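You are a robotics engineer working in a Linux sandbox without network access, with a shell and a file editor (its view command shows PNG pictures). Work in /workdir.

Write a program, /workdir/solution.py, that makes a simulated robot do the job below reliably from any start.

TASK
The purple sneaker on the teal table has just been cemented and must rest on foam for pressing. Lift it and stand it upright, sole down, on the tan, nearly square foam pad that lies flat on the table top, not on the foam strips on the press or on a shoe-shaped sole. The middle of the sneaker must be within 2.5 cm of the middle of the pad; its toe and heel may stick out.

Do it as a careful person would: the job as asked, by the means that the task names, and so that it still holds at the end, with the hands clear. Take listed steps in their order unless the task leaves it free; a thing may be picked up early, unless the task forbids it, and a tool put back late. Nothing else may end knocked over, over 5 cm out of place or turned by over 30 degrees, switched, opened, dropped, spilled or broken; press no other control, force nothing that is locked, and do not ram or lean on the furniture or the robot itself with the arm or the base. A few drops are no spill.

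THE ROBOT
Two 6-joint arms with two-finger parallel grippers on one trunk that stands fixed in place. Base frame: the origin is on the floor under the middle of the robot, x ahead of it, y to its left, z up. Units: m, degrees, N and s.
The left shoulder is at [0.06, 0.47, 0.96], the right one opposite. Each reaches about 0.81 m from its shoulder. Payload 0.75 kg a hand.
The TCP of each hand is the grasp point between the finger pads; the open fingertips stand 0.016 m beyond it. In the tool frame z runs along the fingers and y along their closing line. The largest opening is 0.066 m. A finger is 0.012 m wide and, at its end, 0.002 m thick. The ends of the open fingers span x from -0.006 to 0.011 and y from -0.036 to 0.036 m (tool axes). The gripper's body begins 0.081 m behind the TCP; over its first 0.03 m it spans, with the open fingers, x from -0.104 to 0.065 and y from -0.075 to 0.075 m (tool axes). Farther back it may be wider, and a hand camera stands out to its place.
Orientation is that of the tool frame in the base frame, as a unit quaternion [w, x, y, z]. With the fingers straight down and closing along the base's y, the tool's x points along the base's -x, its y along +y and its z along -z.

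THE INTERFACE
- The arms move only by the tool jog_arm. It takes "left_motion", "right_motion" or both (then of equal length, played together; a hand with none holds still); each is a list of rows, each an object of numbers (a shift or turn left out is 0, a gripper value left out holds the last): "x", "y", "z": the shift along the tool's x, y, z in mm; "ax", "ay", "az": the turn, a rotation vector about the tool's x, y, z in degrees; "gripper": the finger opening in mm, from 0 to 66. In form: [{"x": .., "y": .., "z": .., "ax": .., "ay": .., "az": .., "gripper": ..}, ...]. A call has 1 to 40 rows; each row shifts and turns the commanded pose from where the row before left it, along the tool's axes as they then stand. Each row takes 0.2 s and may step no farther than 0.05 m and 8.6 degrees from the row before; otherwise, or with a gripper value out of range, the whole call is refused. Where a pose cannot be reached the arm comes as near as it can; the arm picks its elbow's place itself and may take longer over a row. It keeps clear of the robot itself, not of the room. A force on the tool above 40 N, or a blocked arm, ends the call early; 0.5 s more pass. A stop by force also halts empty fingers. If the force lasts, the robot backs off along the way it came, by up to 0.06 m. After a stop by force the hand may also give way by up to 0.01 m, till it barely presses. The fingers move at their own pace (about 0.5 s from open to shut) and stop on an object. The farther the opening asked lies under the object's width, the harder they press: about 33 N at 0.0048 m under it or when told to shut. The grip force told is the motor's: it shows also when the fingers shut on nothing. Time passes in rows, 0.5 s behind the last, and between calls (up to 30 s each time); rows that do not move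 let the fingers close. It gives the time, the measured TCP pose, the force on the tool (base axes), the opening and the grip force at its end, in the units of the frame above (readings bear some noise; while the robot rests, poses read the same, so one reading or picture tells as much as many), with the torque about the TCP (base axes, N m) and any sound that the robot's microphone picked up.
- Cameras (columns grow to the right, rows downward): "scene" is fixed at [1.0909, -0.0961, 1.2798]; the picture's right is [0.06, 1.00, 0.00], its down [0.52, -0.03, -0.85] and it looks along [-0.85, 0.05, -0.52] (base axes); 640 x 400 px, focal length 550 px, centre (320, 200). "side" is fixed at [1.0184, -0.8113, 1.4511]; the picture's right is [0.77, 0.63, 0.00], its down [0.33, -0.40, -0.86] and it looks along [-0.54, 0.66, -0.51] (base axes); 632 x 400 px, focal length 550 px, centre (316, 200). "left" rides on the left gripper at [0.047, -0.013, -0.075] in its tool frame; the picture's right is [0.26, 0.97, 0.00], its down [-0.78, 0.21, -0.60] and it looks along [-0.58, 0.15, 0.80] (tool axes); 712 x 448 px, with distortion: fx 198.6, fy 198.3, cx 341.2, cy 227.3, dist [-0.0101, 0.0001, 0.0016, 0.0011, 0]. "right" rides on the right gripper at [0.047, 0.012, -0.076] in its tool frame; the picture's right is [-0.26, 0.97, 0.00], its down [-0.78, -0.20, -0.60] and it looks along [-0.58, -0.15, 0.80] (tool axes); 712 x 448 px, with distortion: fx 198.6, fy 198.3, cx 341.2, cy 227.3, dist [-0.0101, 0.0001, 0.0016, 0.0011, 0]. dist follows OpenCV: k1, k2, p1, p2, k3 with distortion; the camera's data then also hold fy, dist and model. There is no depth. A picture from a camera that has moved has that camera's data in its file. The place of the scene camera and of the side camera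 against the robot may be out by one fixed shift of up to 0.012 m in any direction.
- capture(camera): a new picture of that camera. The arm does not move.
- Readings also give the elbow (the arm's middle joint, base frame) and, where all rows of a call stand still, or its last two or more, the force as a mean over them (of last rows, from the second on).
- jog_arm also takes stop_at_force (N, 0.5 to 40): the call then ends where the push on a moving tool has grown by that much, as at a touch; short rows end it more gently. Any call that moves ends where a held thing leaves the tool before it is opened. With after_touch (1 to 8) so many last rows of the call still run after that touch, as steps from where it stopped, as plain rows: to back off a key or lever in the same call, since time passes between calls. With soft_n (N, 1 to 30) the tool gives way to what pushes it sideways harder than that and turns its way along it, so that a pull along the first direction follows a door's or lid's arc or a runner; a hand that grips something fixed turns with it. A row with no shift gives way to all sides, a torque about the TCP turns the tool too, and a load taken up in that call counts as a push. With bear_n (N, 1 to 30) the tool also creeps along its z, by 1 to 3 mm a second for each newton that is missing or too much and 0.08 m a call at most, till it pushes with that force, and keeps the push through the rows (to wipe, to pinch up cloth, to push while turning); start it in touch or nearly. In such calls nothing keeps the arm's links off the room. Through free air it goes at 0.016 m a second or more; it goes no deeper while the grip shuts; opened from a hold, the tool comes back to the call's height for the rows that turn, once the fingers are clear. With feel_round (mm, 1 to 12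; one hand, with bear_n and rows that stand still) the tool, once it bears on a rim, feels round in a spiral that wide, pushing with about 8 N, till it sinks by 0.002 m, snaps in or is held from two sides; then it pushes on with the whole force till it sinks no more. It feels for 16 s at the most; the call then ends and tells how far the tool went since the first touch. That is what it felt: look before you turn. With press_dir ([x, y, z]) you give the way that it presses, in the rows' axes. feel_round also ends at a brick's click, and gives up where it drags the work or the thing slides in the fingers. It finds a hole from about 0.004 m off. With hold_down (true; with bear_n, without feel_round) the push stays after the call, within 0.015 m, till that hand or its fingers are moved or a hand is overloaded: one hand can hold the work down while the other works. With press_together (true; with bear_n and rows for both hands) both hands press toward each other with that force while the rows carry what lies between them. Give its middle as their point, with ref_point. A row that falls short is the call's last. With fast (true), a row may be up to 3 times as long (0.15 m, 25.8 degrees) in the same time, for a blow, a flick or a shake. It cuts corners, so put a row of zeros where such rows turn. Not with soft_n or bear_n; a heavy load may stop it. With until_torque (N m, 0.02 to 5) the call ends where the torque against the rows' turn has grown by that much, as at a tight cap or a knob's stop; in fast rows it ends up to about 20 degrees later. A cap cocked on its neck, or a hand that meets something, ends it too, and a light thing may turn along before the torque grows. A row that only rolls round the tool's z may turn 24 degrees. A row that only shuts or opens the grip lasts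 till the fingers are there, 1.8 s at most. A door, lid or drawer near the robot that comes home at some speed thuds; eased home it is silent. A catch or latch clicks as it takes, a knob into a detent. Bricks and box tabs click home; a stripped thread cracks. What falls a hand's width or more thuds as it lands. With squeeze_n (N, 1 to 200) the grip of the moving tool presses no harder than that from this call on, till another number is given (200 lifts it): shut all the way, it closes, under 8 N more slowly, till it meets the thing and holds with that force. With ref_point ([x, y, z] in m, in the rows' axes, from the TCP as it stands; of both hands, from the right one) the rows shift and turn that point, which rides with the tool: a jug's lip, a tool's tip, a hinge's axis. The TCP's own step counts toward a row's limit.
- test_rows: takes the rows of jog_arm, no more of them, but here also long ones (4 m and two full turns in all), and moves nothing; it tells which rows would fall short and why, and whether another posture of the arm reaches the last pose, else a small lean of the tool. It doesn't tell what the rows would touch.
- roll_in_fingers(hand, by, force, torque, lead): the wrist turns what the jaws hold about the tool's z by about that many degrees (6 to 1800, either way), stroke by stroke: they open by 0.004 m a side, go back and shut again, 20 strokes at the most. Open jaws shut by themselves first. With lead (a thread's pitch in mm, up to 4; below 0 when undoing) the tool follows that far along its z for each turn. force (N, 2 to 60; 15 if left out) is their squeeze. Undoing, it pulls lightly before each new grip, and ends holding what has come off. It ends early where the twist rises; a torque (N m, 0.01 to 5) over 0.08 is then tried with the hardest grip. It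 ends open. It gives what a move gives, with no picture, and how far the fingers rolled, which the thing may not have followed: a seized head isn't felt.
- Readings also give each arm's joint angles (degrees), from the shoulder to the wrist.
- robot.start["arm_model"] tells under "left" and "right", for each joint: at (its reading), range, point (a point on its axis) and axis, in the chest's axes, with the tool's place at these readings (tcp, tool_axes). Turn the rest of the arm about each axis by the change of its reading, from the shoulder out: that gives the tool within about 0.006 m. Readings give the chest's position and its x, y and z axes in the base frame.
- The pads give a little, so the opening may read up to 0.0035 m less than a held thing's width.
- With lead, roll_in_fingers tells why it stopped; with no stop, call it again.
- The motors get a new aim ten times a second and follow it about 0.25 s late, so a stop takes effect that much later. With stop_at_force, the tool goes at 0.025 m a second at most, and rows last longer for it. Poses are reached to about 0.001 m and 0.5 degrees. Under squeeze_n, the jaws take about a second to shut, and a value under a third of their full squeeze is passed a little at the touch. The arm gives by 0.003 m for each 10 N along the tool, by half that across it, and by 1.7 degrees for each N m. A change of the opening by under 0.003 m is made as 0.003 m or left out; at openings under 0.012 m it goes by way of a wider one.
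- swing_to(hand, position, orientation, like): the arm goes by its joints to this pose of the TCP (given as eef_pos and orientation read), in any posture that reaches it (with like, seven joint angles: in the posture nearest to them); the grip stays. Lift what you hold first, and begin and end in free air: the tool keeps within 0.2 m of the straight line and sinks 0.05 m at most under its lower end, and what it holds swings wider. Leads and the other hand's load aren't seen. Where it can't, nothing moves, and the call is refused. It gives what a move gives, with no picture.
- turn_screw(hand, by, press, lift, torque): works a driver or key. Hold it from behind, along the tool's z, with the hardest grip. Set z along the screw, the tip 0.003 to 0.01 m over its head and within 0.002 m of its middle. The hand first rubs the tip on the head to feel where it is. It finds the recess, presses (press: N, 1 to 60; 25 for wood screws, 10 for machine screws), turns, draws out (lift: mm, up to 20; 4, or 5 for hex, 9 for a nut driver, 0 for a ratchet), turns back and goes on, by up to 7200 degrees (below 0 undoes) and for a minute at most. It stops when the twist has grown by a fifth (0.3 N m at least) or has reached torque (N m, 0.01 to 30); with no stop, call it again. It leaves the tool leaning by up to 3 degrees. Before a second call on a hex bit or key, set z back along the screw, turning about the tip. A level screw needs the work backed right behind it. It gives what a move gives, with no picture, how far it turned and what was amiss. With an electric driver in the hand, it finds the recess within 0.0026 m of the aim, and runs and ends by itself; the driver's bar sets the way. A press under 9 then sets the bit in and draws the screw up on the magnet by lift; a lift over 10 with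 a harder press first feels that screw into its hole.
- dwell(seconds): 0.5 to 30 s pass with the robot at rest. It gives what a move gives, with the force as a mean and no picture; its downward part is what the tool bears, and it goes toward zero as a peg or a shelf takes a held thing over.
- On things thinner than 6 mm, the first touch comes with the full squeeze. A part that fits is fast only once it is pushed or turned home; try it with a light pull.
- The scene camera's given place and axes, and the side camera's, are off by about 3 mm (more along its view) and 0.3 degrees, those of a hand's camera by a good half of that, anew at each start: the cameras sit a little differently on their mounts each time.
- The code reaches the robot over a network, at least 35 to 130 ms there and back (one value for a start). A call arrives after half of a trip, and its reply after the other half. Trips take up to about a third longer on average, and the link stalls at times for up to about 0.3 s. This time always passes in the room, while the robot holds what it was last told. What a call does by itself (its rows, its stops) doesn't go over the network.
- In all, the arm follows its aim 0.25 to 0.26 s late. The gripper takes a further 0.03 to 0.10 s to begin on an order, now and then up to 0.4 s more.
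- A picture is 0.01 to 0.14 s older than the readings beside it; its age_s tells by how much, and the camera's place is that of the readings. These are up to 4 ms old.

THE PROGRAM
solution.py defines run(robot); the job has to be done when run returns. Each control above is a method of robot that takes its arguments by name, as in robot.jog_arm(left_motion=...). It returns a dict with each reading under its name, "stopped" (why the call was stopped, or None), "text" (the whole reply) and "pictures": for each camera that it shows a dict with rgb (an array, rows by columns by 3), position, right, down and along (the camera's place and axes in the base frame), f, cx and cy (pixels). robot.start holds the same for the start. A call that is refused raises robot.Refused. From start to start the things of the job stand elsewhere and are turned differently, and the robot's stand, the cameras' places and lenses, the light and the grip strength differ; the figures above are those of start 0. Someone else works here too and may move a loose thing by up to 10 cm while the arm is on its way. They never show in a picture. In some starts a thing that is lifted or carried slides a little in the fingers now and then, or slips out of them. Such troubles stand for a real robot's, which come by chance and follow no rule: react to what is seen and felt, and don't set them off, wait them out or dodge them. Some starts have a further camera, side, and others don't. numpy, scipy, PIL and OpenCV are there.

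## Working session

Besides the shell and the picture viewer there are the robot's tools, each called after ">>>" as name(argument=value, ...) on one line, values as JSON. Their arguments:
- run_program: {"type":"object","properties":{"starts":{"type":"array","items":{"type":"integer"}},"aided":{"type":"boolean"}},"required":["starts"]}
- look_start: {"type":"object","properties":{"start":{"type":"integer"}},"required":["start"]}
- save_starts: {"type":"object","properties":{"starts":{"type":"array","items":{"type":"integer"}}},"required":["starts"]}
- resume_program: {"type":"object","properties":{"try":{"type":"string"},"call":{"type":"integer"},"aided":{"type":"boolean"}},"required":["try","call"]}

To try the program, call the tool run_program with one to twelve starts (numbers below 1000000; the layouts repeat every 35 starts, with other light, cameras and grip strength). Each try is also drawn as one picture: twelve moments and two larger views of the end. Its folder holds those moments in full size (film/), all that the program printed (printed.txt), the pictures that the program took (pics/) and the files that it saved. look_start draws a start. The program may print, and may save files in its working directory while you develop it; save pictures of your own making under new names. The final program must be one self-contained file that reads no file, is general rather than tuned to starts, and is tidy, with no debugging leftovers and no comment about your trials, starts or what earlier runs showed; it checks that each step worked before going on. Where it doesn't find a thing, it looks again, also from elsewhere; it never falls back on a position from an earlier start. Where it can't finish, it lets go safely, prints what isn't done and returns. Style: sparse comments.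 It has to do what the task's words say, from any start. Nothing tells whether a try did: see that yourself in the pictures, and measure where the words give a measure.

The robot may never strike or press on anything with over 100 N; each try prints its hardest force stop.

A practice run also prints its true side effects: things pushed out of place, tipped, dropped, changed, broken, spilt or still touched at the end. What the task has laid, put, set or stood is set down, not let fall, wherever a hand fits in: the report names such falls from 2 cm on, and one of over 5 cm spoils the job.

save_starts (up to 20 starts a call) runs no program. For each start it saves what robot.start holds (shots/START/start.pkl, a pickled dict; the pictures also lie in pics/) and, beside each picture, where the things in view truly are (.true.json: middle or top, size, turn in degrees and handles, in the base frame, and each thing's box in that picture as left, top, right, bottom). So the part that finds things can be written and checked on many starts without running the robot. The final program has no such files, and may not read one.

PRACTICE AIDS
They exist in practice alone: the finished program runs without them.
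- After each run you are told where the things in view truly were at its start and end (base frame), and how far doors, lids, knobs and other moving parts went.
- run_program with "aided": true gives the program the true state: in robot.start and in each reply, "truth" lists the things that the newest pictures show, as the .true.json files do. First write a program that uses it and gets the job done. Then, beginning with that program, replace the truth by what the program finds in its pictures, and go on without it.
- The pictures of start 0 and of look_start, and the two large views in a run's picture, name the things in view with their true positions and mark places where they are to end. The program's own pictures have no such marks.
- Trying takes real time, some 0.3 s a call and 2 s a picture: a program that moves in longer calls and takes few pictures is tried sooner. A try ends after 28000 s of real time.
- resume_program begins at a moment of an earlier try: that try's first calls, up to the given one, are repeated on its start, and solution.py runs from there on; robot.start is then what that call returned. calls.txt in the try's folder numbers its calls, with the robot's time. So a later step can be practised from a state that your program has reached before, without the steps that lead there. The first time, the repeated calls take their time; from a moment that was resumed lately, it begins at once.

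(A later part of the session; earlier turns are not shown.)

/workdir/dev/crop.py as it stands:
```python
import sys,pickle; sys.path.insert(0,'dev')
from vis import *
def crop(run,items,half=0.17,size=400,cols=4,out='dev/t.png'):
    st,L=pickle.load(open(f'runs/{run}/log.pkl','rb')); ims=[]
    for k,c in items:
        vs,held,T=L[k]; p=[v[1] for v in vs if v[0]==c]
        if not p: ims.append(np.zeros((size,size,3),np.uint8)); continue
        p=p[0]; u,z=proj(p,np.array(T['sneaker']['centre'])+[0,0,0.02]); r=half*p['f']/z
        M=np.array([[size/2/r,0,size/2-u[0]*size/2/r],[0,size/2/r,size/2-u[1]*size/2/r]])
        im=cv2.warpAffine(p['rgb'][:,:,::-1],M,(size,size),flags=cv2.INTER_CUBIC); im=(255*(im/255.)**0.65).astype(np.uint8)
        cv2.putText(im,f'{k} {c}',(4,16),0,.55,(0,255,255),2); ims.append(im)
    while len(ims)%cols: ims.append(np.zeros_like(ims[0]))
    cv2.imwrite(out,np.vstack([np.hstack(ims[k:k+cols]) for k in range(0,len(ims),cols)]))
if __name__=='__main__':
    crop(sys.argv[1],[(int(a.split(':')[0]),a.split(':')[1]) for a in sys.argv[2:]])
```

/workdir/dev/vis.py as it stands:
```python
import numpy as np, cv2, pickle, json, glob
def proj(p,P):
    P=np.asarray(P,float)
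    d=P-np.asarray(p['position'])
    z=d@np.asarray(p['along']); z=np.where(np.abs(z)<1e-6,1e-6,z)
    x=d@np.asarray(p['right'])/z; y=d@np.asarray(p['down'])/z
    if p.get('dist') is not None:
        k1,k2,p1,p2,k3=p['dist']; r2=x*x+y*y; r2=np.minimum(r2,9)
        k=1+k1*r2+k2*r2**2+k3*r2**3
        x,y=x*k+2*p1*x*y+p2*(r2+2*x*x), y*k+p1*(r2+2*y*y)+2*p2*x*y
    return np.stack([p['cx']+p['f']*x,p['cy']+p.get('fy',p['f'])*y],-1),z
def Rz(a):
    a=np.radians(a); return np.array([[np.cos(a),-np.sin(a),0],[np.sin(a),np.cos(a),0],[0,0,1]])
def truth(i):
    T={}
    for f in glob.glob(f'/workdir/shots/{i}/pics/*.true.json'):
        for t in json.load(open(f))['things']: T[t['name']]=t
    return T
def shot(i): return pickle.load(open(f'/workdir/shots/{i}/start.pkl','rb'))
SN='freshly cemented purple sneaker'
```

>>> run_program(starts=[8,3], aided=true)

```text
start 8: the program ran to its end; ended at 505 s after 382 calls; force stops 0; side effects: none; picture: runs/012_start8/film.png
truly, at the start (base frame, m): freshly cemented purple sneaker middle [0.381, -0.152, 0.759], turned 90.0 degrees; foam pad middle [0.346, 0.228, 0.716], turned 34.0 degrees; sponge middle [0.6, 0.025, 0.726]; black rubber sole middle [0.644, 0.21, 0.714], turned -90.0 degrees; hammer middle [0.515, -0.19, 0.724], turned -92.0 degrees; tin lid middle [0.58, 0.45, 0.76], turned -100.0 degrees; index card middle [0.608, -0.15, 0.711], turned -90.0 degrees; cement tin middle [0.58, 0.45, 0.736], turned -100.0 degrees; rubber stamp middle [0.605, -0.285, 0.749], turned -180.0 degrees; brown soleless shoe middle [0.751, 0.22, 0.75], turned -89.0 degrees
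truly, at the end (base frame, m): freshly cemented purple sneaker middle [0.379, -0.159, 0.759], turned 92.0 degrees; foam pad middle [0.346, 0.228, 0.716], turned 34.0 degrees; hammer middle [0.515, -0.19, 0.724], turned -92.0 degrees; rubber stamp middle [0.605, -0.285, 0.749], turned -180.0 degrees; index card middle [0.608, -0.15, 0.711], turned -90.0 degrees; ink pad middle [0.54, -0.405, 0.718], turned -90.0 degrees; sponge middle [0.6, 0.025, 0.726]; small spray bottle trigger middle [0.525, -0.521, 0.89], turned to -0.0 degrees (shut 0.0, open 20.0); black rubber sole middle [0.644, 0.21, 0.714], turned -90.0 degrees; plastic cup middle [0.685, -0.435, 0.77], turned 90.0 degrees; small spray bottle middle [0.535, -0.55, 0.822], turned -70.0 degrees; tin lid middle [0.58, 0.45, 0.76], turned -100.0 degrees
truly, parts that move: small spray bottle trigger turns from 0 (shut) to 20 (open) degrees: -0 at the start, -0 to -0 on the way, -0 at the end
4, 4.2] w 0.0659 f 0.0  
     slide to [ 382. -169.  793.] err [1.4 1.3 3. ] 0.5deg
  t479.4 right rows 1  grip 0 F [-4.1, -4.9, 7.4] w 0.0338 f 16.6  
  t481.0 right rows 5   F [-1.3, -0.4, -13.4] w 0.0203 f 21.8  
     slide to [ 387. -164.  859.] err [-5.  -1.7 -8.4] 2.3deg
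     fuse pad True {'scene': 0.95, 'left': 0.92, 'side': 0.89} u 0 [1.8 2.5 2.3] 
     fuse sneaker True {'scene': 0.5, 'left': 0.54, 'side': 0.51} u 10 [11.1 12.3  9.5] 
     fuse sneaker True {'scene': 0.71, 'left': 0.65, 'side': 0.74} u 3 [ 4.1  5.3 10.9] 
LOOK held [True, True] | pad [351.  227.5 710.2] yaw 33.6 tilt 1.0 ERR [ 5.  -0.4  0.2] -0.4 truetilt 0 | sneaker [ 371.  -201.6  767.6] yaw 92.9 tilt 26.2 ERR [ 2.2 -0.9  3.6] -0.1 truetilt 25
TRIAL x 0.0 y -0.004 z 0.08 pitch 15 turned -90 lifted  grip [-5.5 -8.3 90.7] toe down 26.1 roll 2.4 true tilt 25 rise 0.049 of 0.052 w 0.0203 21.8 log 47
  t483.8 right rows 5   F [14.9, 9.5, -6.0] w 0.0214 f 21.0  
     slide to [ 387. -224.  859.] err [ 1.  -0.8 -0.9] 0.7deg
  t486.2 right rows 9   F [-12.3, -12.7, -1.8] w 0.0195 f 21.1  
     slide to [ 387. -104.  859.] err [ 1.  -1.5  1.6] 0.5deg
  t488.7 right rows 9   F [13.1, 9.3, -7.6] w 0.0194 f 21.2  
     slide to [ 387. -224.  859.] err [-2.6  0.6 -1.8] 0.4deg
  t490.4 right rows 5   F [-12.2, -10.6, -1.5] w 0.0192 f 21.3  
     slide to [ 387. -164.  859.] err [ 0.6 -1.3  0.9] 0.5deg
     fuse pad True {'scene': 0.95, 'left': 0.93, 'side': 0.89} u 0 [1.8 2.4 2.1] 
     fuse sneaker True {'scene': 0.74, 'left': 0.67, 'side': 0.74} u 5 [2.5 5.5 6.4] 
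     fuse sneaker True {'scene': 0.72, 'left': 0.68, 'side': 0.74} u 4 [2.4 5.3 6.3] 
LOOK held [True, True] | pad [351.  227.5 710.2] yaw 33.7 tilt 1.0 ERR [ 5.  -0.4  0.2] -0.3 truetilt 0 | sneaker [ 378.4 -199.1  774.9] yaw 96.8 tilt 23.9 ERR [ 2.7 -2.2  2.7] -0.2 truetilt 25
TRIAL x 0.0 y -0.004 z 0.08 pitch 15 turned -90 carried grip [-5.1 -7.9 91.7] toe down 23.8 roll 2.9 true tilt 25 rise 0.058 of 0.061 w 0.0192 21.3 log 48
  t498.5 right rows 3   F [-11.5, -9.8, -0.3] w 0.0203 f 21.1  
     slide to [ 390. -157.  855.] err [2.1 1.5 0.7] 0.4deg
  t499.9 right rows 4   F [4.9, -0.9, 10.9] w 0.0243 f 20.5  
     slide to [ 390. -157.  803.] err [ 3.6 -0.1  6.2] 1.4deg
  t501.5 right rows 1  grip 66 F [-0.3, -0.4, 4.4] w 0.0658 f 0.0  
  t503.7 right rows 8   F [-0.8, 0.5, -9.4] w 0.0658 f 0.1  
     slide to [ 386. -185.  908.] err [ 0.9 -0.8  3.1] 0.1deg
  t504.6 right rows 1  grip 66 F [-1.5, -0.1, -10.2] w 0.0658 f 0.0

start 3: the program ran to its end; ended at 530 s after 388 calls; force stops 0; side effects: none; picture: runs/012_start3/film.png
truly, at the start (base frame, m): freshly cemented purple sneaker middle [0.282, -0.228, 0.759], turned 90.0 degrees; foam pad middle [0.325, 0.299, 0.716], turned 151.0 degrees; sponge middle [0.6, 0.075, 0.726]; hammer middle [0.515, -0.14, 0.724], turned -92.0 degrees; black rubber sole middle [0.644, 0.26, 0.714], turned -90.0 degrees; rubber stamp middle [0.605, -0.235, 0.749], turned -180.0 degrees; index card middle [0.608, -0.1, 0.711], turned -90.0 degrees; ink pad middle [0.54, -0.355, 0.718], turned -90.0 degrees; tin lid middle [0.58, 0.5, 0.76], turned -100.0 degrees; small spray bottle trigger middle [0.525, -0.471, 0.89], turned to -0.0 degrees (shut 0.0, open 20.0); cement tin middle [0.58, 0.5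, 0.736], turned -100.0 degrees; brown soleless shoe middle [0.751, 0.27, 0.75], turned -89.0 degrees
truly, at the end (base frame, m): freshly cemented purple sneaker middle [0.287, -0.241, 0.759], turned 91.0 degrees; foam pad middle [0.325, 0.299, 0.716], turned 151.0 degrees; hammer middle [0.515, -0.14, 0.724], turned -92.0 degrees; small spray bottle trigger middle [0.525, -0.471, 0.89], turned to -0.0 degrees (shut 0.0, open 20.0); ink pad middle [0.54, -0.355, 0.718], turned -90.0 degrees; rubber stamp middle [0.605, -0.235, 0.749], turned -180.0 degrees; small spray bottle middle [0.535, -0.5, 0.822], turned -70.0 degrees; index card middle [0.608, -0.1, 0.711], turned -90.0 degrees; sponge middle [0.6, 0.075, 0.726]; plastic cup middle [0.685, -0.385, 0.77], turned 90.0 degrees
truly, parts that move: small spray bottle trigger turns from 0 (shut) to 20 (open) degrees: -0 at the start, -0 to -0 on the way, -0 at the end
ows 5 {'stop_at_force': 15}  F [2.8, 0.7, 6.7] w 0.066 f 0.1  
     slide to [ 288. -247.  789.] err [2.2 0.4 1.8] 0.7deg
  t504.6 right rows 1  grip 0 F [-3.1, -4.8, 8.7] w 0.037 f 20.9  
  t506.3 right rows 5   F [-0.2, -0.3, -12.5] w 0.0228 f 21.4  
     slide to [ 292. -245.  852.] err [-1.9 -0.5 -1.3] 0.7deg
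     fuse pad True {'scene': 0.84, 'left': 0.81, 'side': 0.86} u 0 [1.3 1.2 1.5] 
     fuse sneaker True {'scene': 0.37, 'left': 0.5} u 10 [4.9 7.4] 
     fuse sneaker True {'scene': 0.45, 'left': 0.59, 'side': 0.5} u 2 [12.1  7.8  9.5] 
LOOK held [True, True] | pad [320.2 299.1 708.8] yaw 150.8 tilt 0.9 ERR [-4.8  0.1 -1.2] -0.2 truetilt 0 | sneaker [ 283.7 -281.6  771.9] yaw 92.5 tilt 28.3 ERR [-6.2 -3.4 -1. ] 0.5 truetilt 23
TRIAL x 0.0 y -0.004 z 0.08 pitch 15 turned -90 lifted  grip [-6.3 -7.6 86.3] toe down 28.3 roll 0.1 true tilt 23 rise 0.057 of 0.059 w 0.0228 21.4 log 47
  t509.1 right rows 5   F [10.7, 7.4, -9.6] w 0.0223 f 20.4  
     slide to [ 292. -305.  852.] err [-1.8 -0.2 -0.7] 0.5deg
  t511.5 right rows 9   F [-9.0, -9.8, -1.6] w 0.0221 f 19.4  
     slide to [ 292. -185.  852.] err [ 2.2 -1.2 -1.6] 0.1deg
  t514.0 right rows 9   F [10.8, 7.3, -8.1] w 0.0219 f 19.4  
     slide to [ 292. -305.  852.] err [-3.2  1.1  2. ] 0.2deg
  t515.6 right rows 5   F [-9.2, -7.9, 0.4] w 0.0214 f 18.8  
     slide to [ 292. -245.  852.] err [ 2.5  0.7 -1.8] 0.5deg
     fuse pad True {'scene': 0.84, 'left': 0.81, 'side': 0.88} u 0 [1.4 1.2 1.5] 
     fuse sneaker True {'scene': 0.47, 'left': 0.61, 'side': 0.49} u 3 [6.  5.3 6.3] 
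     fuse sneaker True {'scene': 0.46, 'left': 0.61, 'side': 0.5} u 2 [5.4 5.4 6.1] 
LOOK held [True, True] | pad [320.2 299.  708.9] yaw 150.8 tilt 0.9 ERR [-4.8  0.1 -1.1] -0.2 truetilt 0 | sneaker [ 291.  -278.8  771.5] yaw 89.0 tilt 28.9 ERR [-6.5 -1.2  1.4] -1.0 truetilt 24
TRIAL x 0.0 y -0.004 z 0.08 pitch 15 turned -90 carried grip [-8.  -7.9 85.1] toe down 28.7 roll -3.0 true tilt 24 rise 0.054 of 0.058 w 0.0214 18.8 log 48
  t523.2 right rows 1   F [2.0, 0.2, 5.0] w 0.0212 f 17.9  
     slide to [ 286. -242.  846.] err [-0.2 -1.5 -0.8] 0.3deg
  t525.1 right rows 4   F [5.6, -1.0, 14.7] w 0.0274 f 21.9  
     slide to [ 286. -242.  794.] err [4.  1.1 5.3] 1.2deg
  t526.2 right rows 1  grip 66 F [0.2, -1.2, 3.6] w 0.066 f 0.2  
  t528.6 right rows 9   F [-0.4, 0.6, -10.3] w 0.066 f 0.0  
     slide to [ 286. -271.  905.] err [0.9 0.4 4. ] 0.5deg
  t529.5 right rows 1  grip 66 F [-1.0, 0.3, -10.7] w 0.066 f 0.0
```

```bash
cd /workdir && for s in 8 3; do echo == $s; grep -h -E "TRIAL" runs/012_start$s/printed.txt | cut -c1-220; done; python3 dev/crop.py 012_start8 35:scene 35:side 39:scene 39:side 43:scene 43:side 47:scene 47:side
```

```text
== 8
TRIAL force 16.5
TRIAL x -0.04 y 0.03 z 0.07 pitch 0 turned 180 lifted  grip [-34.2  26.7 128.4] toe down -0.7 roll 0.5 true tilt 0 rise 0.0 of 0.059 w 0.0 16.6 log 3
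TRIAL x -0.04 y 0.03 z 0.07 pitch 0 turned 180 carried grip [-35.6  24.3 131.4] toe down -0.6 roll 0.7 true tilt 0 rise 0.0 of 0.062 w 0.0 16.6 log 4
TRIAL x -0.03 y 0.03 z 0.06 pitch 10 turned 0 lifted  grip [-30.5  23.6  62. ] toe down 0.1 roll -10.1 true tilt 7 rise 0.06 of 0.055 w 0.0051 20.1 log 7
TRIAL x -0.03 y 0.03 z 0.06 pitch 10 turned 0 carried grip [-30.3  21.7  62.9] toe down -1.0 roll -10.3 true tilt 8 rise 0.068 of 0.062 w 0.0051 21.2 log 8
TRIAL x -0.025 y 0.03 z 0.06 pitch 20 turned 0 lifted  grip [-21.6  24.  121.6] toe down -0.8 roll 0.5 true tilt 0 rise 0.0 of 0.06 w 0.0 16.6 log 11
TRIAL x -0.025 y 0.03 z 0.06 pitch 20 turned 0 carried grip [-19.   21.  121.5] toe down -0.8 roll 0.8 true tilt 0 rise 0.0 of 0.06 w 0.0 16.6 log 12
TRIAL x -0.02 y 0.03 z 0.06 pitch 30 turned 0 lifted  grip [-16.8  24.3  59.6] toe down -0.0 roll -9.2 true tilt 8 rise 0.062 of 0.056 w 0.0154 20.9 log 15
TRIAL x -0.02 y 0.03 z 0.06 pitch 30 turned 0 carried grip [-17.6  21.1  61.3] toe down 4.6 roll -15.3 true tilt 12 rise 0.066 of 0.06 w 0.0149 21.3 log 16
TRIAL x -0.03 y -0.033 z 0.062 pitch 10 turned 0 lifted  grip [-33.1 -35.   61.8] toe down 9.4 roll 5.3 true tilt 10 rise 0.054 of 0.056 w 0.0051 20.7 log 19
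TRIAL x -0.03 y -0.033 z 0.062 pitch 10 turned 0 carried grip [-33.1 -34.9  61.1] toe down 9.2 roll 4.0 true tilt 10 rise 0.061 of 0.063 w 0.0051 21.4 log 20
TRIAL x -0.025 y -0.033 z 0.06 pitch 20 turned 0 lifted  grip [-29.3 -31.5  55.5] toe down 7.0 roll 5.9 true tilt 8 rise 0.058 of 0.055 w 0.0109 21.3 log 23
TRIAL x -0.025 y -0.033 z 0.06 pitch 20 turned 0 carried grip [-36.2 -32.3  55.3] toe down 6.2 roll 2.6 true tilt 6 rise 0.062 of 0.062 w 0.0064 20.8 log 24
TRIAL x -0.03 y 0.028 z 0.05 pitch 10 turned 0 lifted  grip [-33.   23.6  54. ] toe down 3.7 roll -6.8 true tilt 6 rise 0.062 of 0.06 w 0.0045 21.2 log 27
TRIAL x -0.03 y 0.028 z 0.05 pitch 10 turned 0 carried grip [-32.9  22.1  55.2] toe down 4.2 roll -7.9 true tilt 6 rise 0.063 of 0.062 w 0.0045 20.7 log 28
TRIAL x -0.03 y 0.028 z 0.05 pitch 15 turned 180 lifted  grip [-33.1  23.6  45.8] toe down 17.6 roll 1.7 true tilt 18 rise 0.052 of 0.059 w 0.0096 21.1 log 31
TRIAL x -0.03 y 0.028 z 0.05 pitch 15 turned 180 carried grip [-35.8  22.9  44.9] toe down 22.1 roll 4.9 true tilt 22 rise 0.051 of 0.06 w 0.0088 20.8 log 32
TRIAL x -0.012 y -0.004 z 0.088 pitch 30 turned -90 lifted  grip [-10.3  -3.4  91.5] toe down 14.7 roll 6.2 true tilt 13 rise 0.051 of 0.053 w 0.0182 21.0 log 35
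TRIAL x -0.012 y -0.004 z 0.088 pitch 30 turned -90 carried grip [-8.3 -4.5 94.5] toe down 13.0 roll 2.7 true tilt 13 rise 0.055 of 0.059 w 0.0187 21.2 log 36
TRIAL x -0.005 y -0.004 z 0.08 pitch 35 turned -90 lifted  grip [-3.9 -6.4 86.7] toe down 4.6 roll 0.9 true tilt 3 rise 0.048 of 0.051 w 0.0238 17.7 log 39
TRIAL x -0.005 y -0.004 z 0.08 pitch 35 turned -90 carried grip [-6.5 -6.7 89.6] toe down 5.4 roll -0.9 true tilt 4 rise 0.054 of 0.06 w 0.021 20.3 log 40
TRIAL x -0.005 y -0.004 z 0.085 pitch 0 turned -90 lifted  grip [  6.5  -7.5 141.6] toe down -0.7 roll 0.4 true tilt 0 rise 0.0 of 0.051 w 0.0 16.7 log 43
TRIAL x -0.005 y -0.004 z 0.085 pitch 0 turned -90 carried grip [  7.1  -8.  152.2] toe down -0.4 roll 0.4 true tilt 0 rise 0.0 of 0.063 w 0.0 16.8 log 44
TRIAL x 0.0 y -0.004 z 0.08 pitch 15 turned -90 lifted  grip [-5.5 -8.3 90.7] toe down 26.1 roll 2.4 true tilt 25 rise 0.049 of 0.052 w 0.0203 21.8 log 47
TRIAL x 0.0 y -0.004 z 0.08 pitch 15 turned -90 carried grip [-5.1 -7.9 91.7] toe down 23.8 roll 2.9 true tilt 25 rise 0.058 of 0.061 w 0.0192 21.3 log 48
== 3
TRIAL force 17.0
TRIAL x -0.04 y 0.03 z 0.07 pitch 0 turned 180 lifted  grip [-36.5  25.1  70.9] toe down -0.8 roll -3.0 true tilt 4 rise 0.064 of 0.062 w 0.0062 21.9 log 3
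TRIAL x -0.04 y 0.03 z 0.07 pitch 0 turned 180 carried grip [-37.8  22.6  71.7] toe down -0.0 roll -4.3 true tilt 4 rise 0.059 of 0.058 w 0.0062 22.4 log 4
TRIAL x -0.03 y 0.03 z 0.06 pitch 10 turned 0 lifted  grip [-31.5  26.9  54.5] toe down -2.6 roll 1.3 true tilt 6 rise 0.067 of 0.062 w 0.0048 21.3 log 7
TRIAL x -0.03 y 0.03 z 0.06 pitch 10 turned 0 carried grip [-29.6  24.3  57.8] toe down -1.3 roll -3.0 true tilt 6 rise 0.063 of 0.058 w 0.0048 22.1 log 8
TRIAL x -0.025 y 0.03 z 0.06 pitch 20 turned 0 lifted  grip [-30.2  29.8  59.8] toe down 6.8 roll -2.9 true tilt 7 rise 0.059 of 0.062 w 0.0064 22.0 log 11
TRIAL x -0.025 y 0.03 z 0.06 pitch 20 turned 0 carried grip [-30.   26.4  61. ] toe down 8.2 roll -2.9 true tilt 8 rise 0.055 of 0.059 w 0.0064 22.2 log 12
TRIAL x -0.02 y 0.03 z 0.06 pitch 30 turned 0 lifted  grip [-18.7  23.7  53.9] toe down -2.2 roll 0.0 true tilt 9 rise 0.066 of 0.061 w 0.0154 22.0 log 15
TRIAL x -0.02 y 0.03 z 0.06 pitch 30 turned 0 carried grip [-16.5  22.1  56.5] toe down -1.4 roll -2.7 true tilt 10 rise 0.063 of 0.058 w 0.0154 22.0 log 16
TRIAL x -0.03 y -0.033 z 0.062 pitch 10 turned 0 lifted  grip [-33.1 -36.2  57.7] toe down 1.3 roll 2.9 true tilt 8 rise 0.064 of 0.059 w 0.0057 21.9 log 19
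TRIAL x -0.03 y -0.033 z 0.062 pitch 10 turned 0 carried grip [-34.2 -35.6  57.8] toe down 1.8 roll 4.4 true tilt 8 rise 0.063 of 0.059 w 0.0055 22.1 log 20
TRIAL x -0.025 y -0.033 z 0.06 pitch 20 turned 0 lifted  grip [-26.8 -31.8  56.2] toe down 6.0 roll -7.5 true tilt 6 rise 0.058 of 0.06 w 0.0101 22.6 log 23
TRIAL x -0.025 y -0.033 z 0.06 pitch 20 turned 0 carried grip [-27.  -33.1  57.8] toe down 7.3 roll -6.7 true tilt 7 rise 0.056 of 0.059 w 0.0101 22.1 log 24
TRIAL x -0.03 y 0.028 z 0.05 pitch 10 turned 0 lifted  grip [-35.5  26.4  47.6] toe down -0.4 roll -4.2 true tilt 6 rise 0.068 of 0.063 w 0.0044 21.9 log 27
TRIAL x -0.03 y 0.028 z 0.05 pitch 10 turned 0 carried grip [-34.6  23.7  53.6] toe down 0.5 roll -9.3 true tilt 4 rise 0.06 of 0.057 w 0.0044 21.8 log 28
TRIAL x -0.03 y 0.028 z 0.05 pitch 15 turned 180 lifted  grip [-29.8  22.5  44.9] toe down 1.9 roll -2.1 true tilt 5 rise 0.062 of 0.06 w 0.0124 21.5 log 31
TRIAL x -0.03 y 0.028 z 0.05 pitch 15 turned 180 carried grip [-30.7  21.5  44.9] toe down 2.6 roll -3.5 true tilt 6 rise 0.06 of 0.058 w 0.0124 22.5 log 32
TRIAL x -0.012 y -0.004 z 0.088 pitch 30 turned -90 lifted  grip [ -9.9 -11.3  92. ] toe down 11.9 roll 1.3 true tilt 10 rise 0.056 of 0.058 w 0.0186 21.7 log 35
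TRIAL x -0.012 y -0.004 z 0.088 pitch 30 turned -90 carried grip [ -9.  -10.5  94. ] toe down 12.0 roll -2.2 true tilt 12 rise 0.055 of 0.058 w 0.0184 22.3 log 36
TRIAL x -0.005 y -0.004 z 0.08 pitch 35 turned -90 lifted  grip [-6.7 -4.  84. ] toe down 8.1 roll -4.1 true tilt 5 rise 0.054 of 0.057 w 0.0214 22.0 log 39
TRIAL x -0.005 y -0.004 z 0.08 pitch 35 turned -90 carried grip [-10.2  -7.6  85.8] toe down 9.5 roll 17.3 true tilt 21 rise 0.051 of 0.058 w 0.0189 22.6 log 40
TRIAL x -0.005 y -0.004 z 0.085 pitch 0 turned -90 lifted  grip [-17.   -5.9  99.1] toe down 33.7 roll 3.2 true tilt 28 rise 0.052 of 0.059 w 0.0145 21.6 log 43
TRIAL x -0.005 y -0.004 z 0.085 pitch 0 turned -90 carried grip [-19.2  -6.1  98.3] toe down 33.9 roll 1.9 true tilt 28 rise 0.051 of 0.058 w 0.014 21.9 log 44
TRIAL x 0.0 y -0.004 z 0.08 pitch 15 turned -90 lifted  grip [-6.3 -7.6 86.3] toe down 28.3 roll 0.1 true tilt 23 rise 0.057 of 0.059 w 0.0228 21.4 log 47
TRIAL x 0.0 y -0.004 z 0.08 pitch 15 turned -90 carried grip [-8.  -7.9 85.1] toe down 28.7 roll -3.0 true tilt 24 rise 0.054 of 0.058 w 0.0214 18.8 log 48
```

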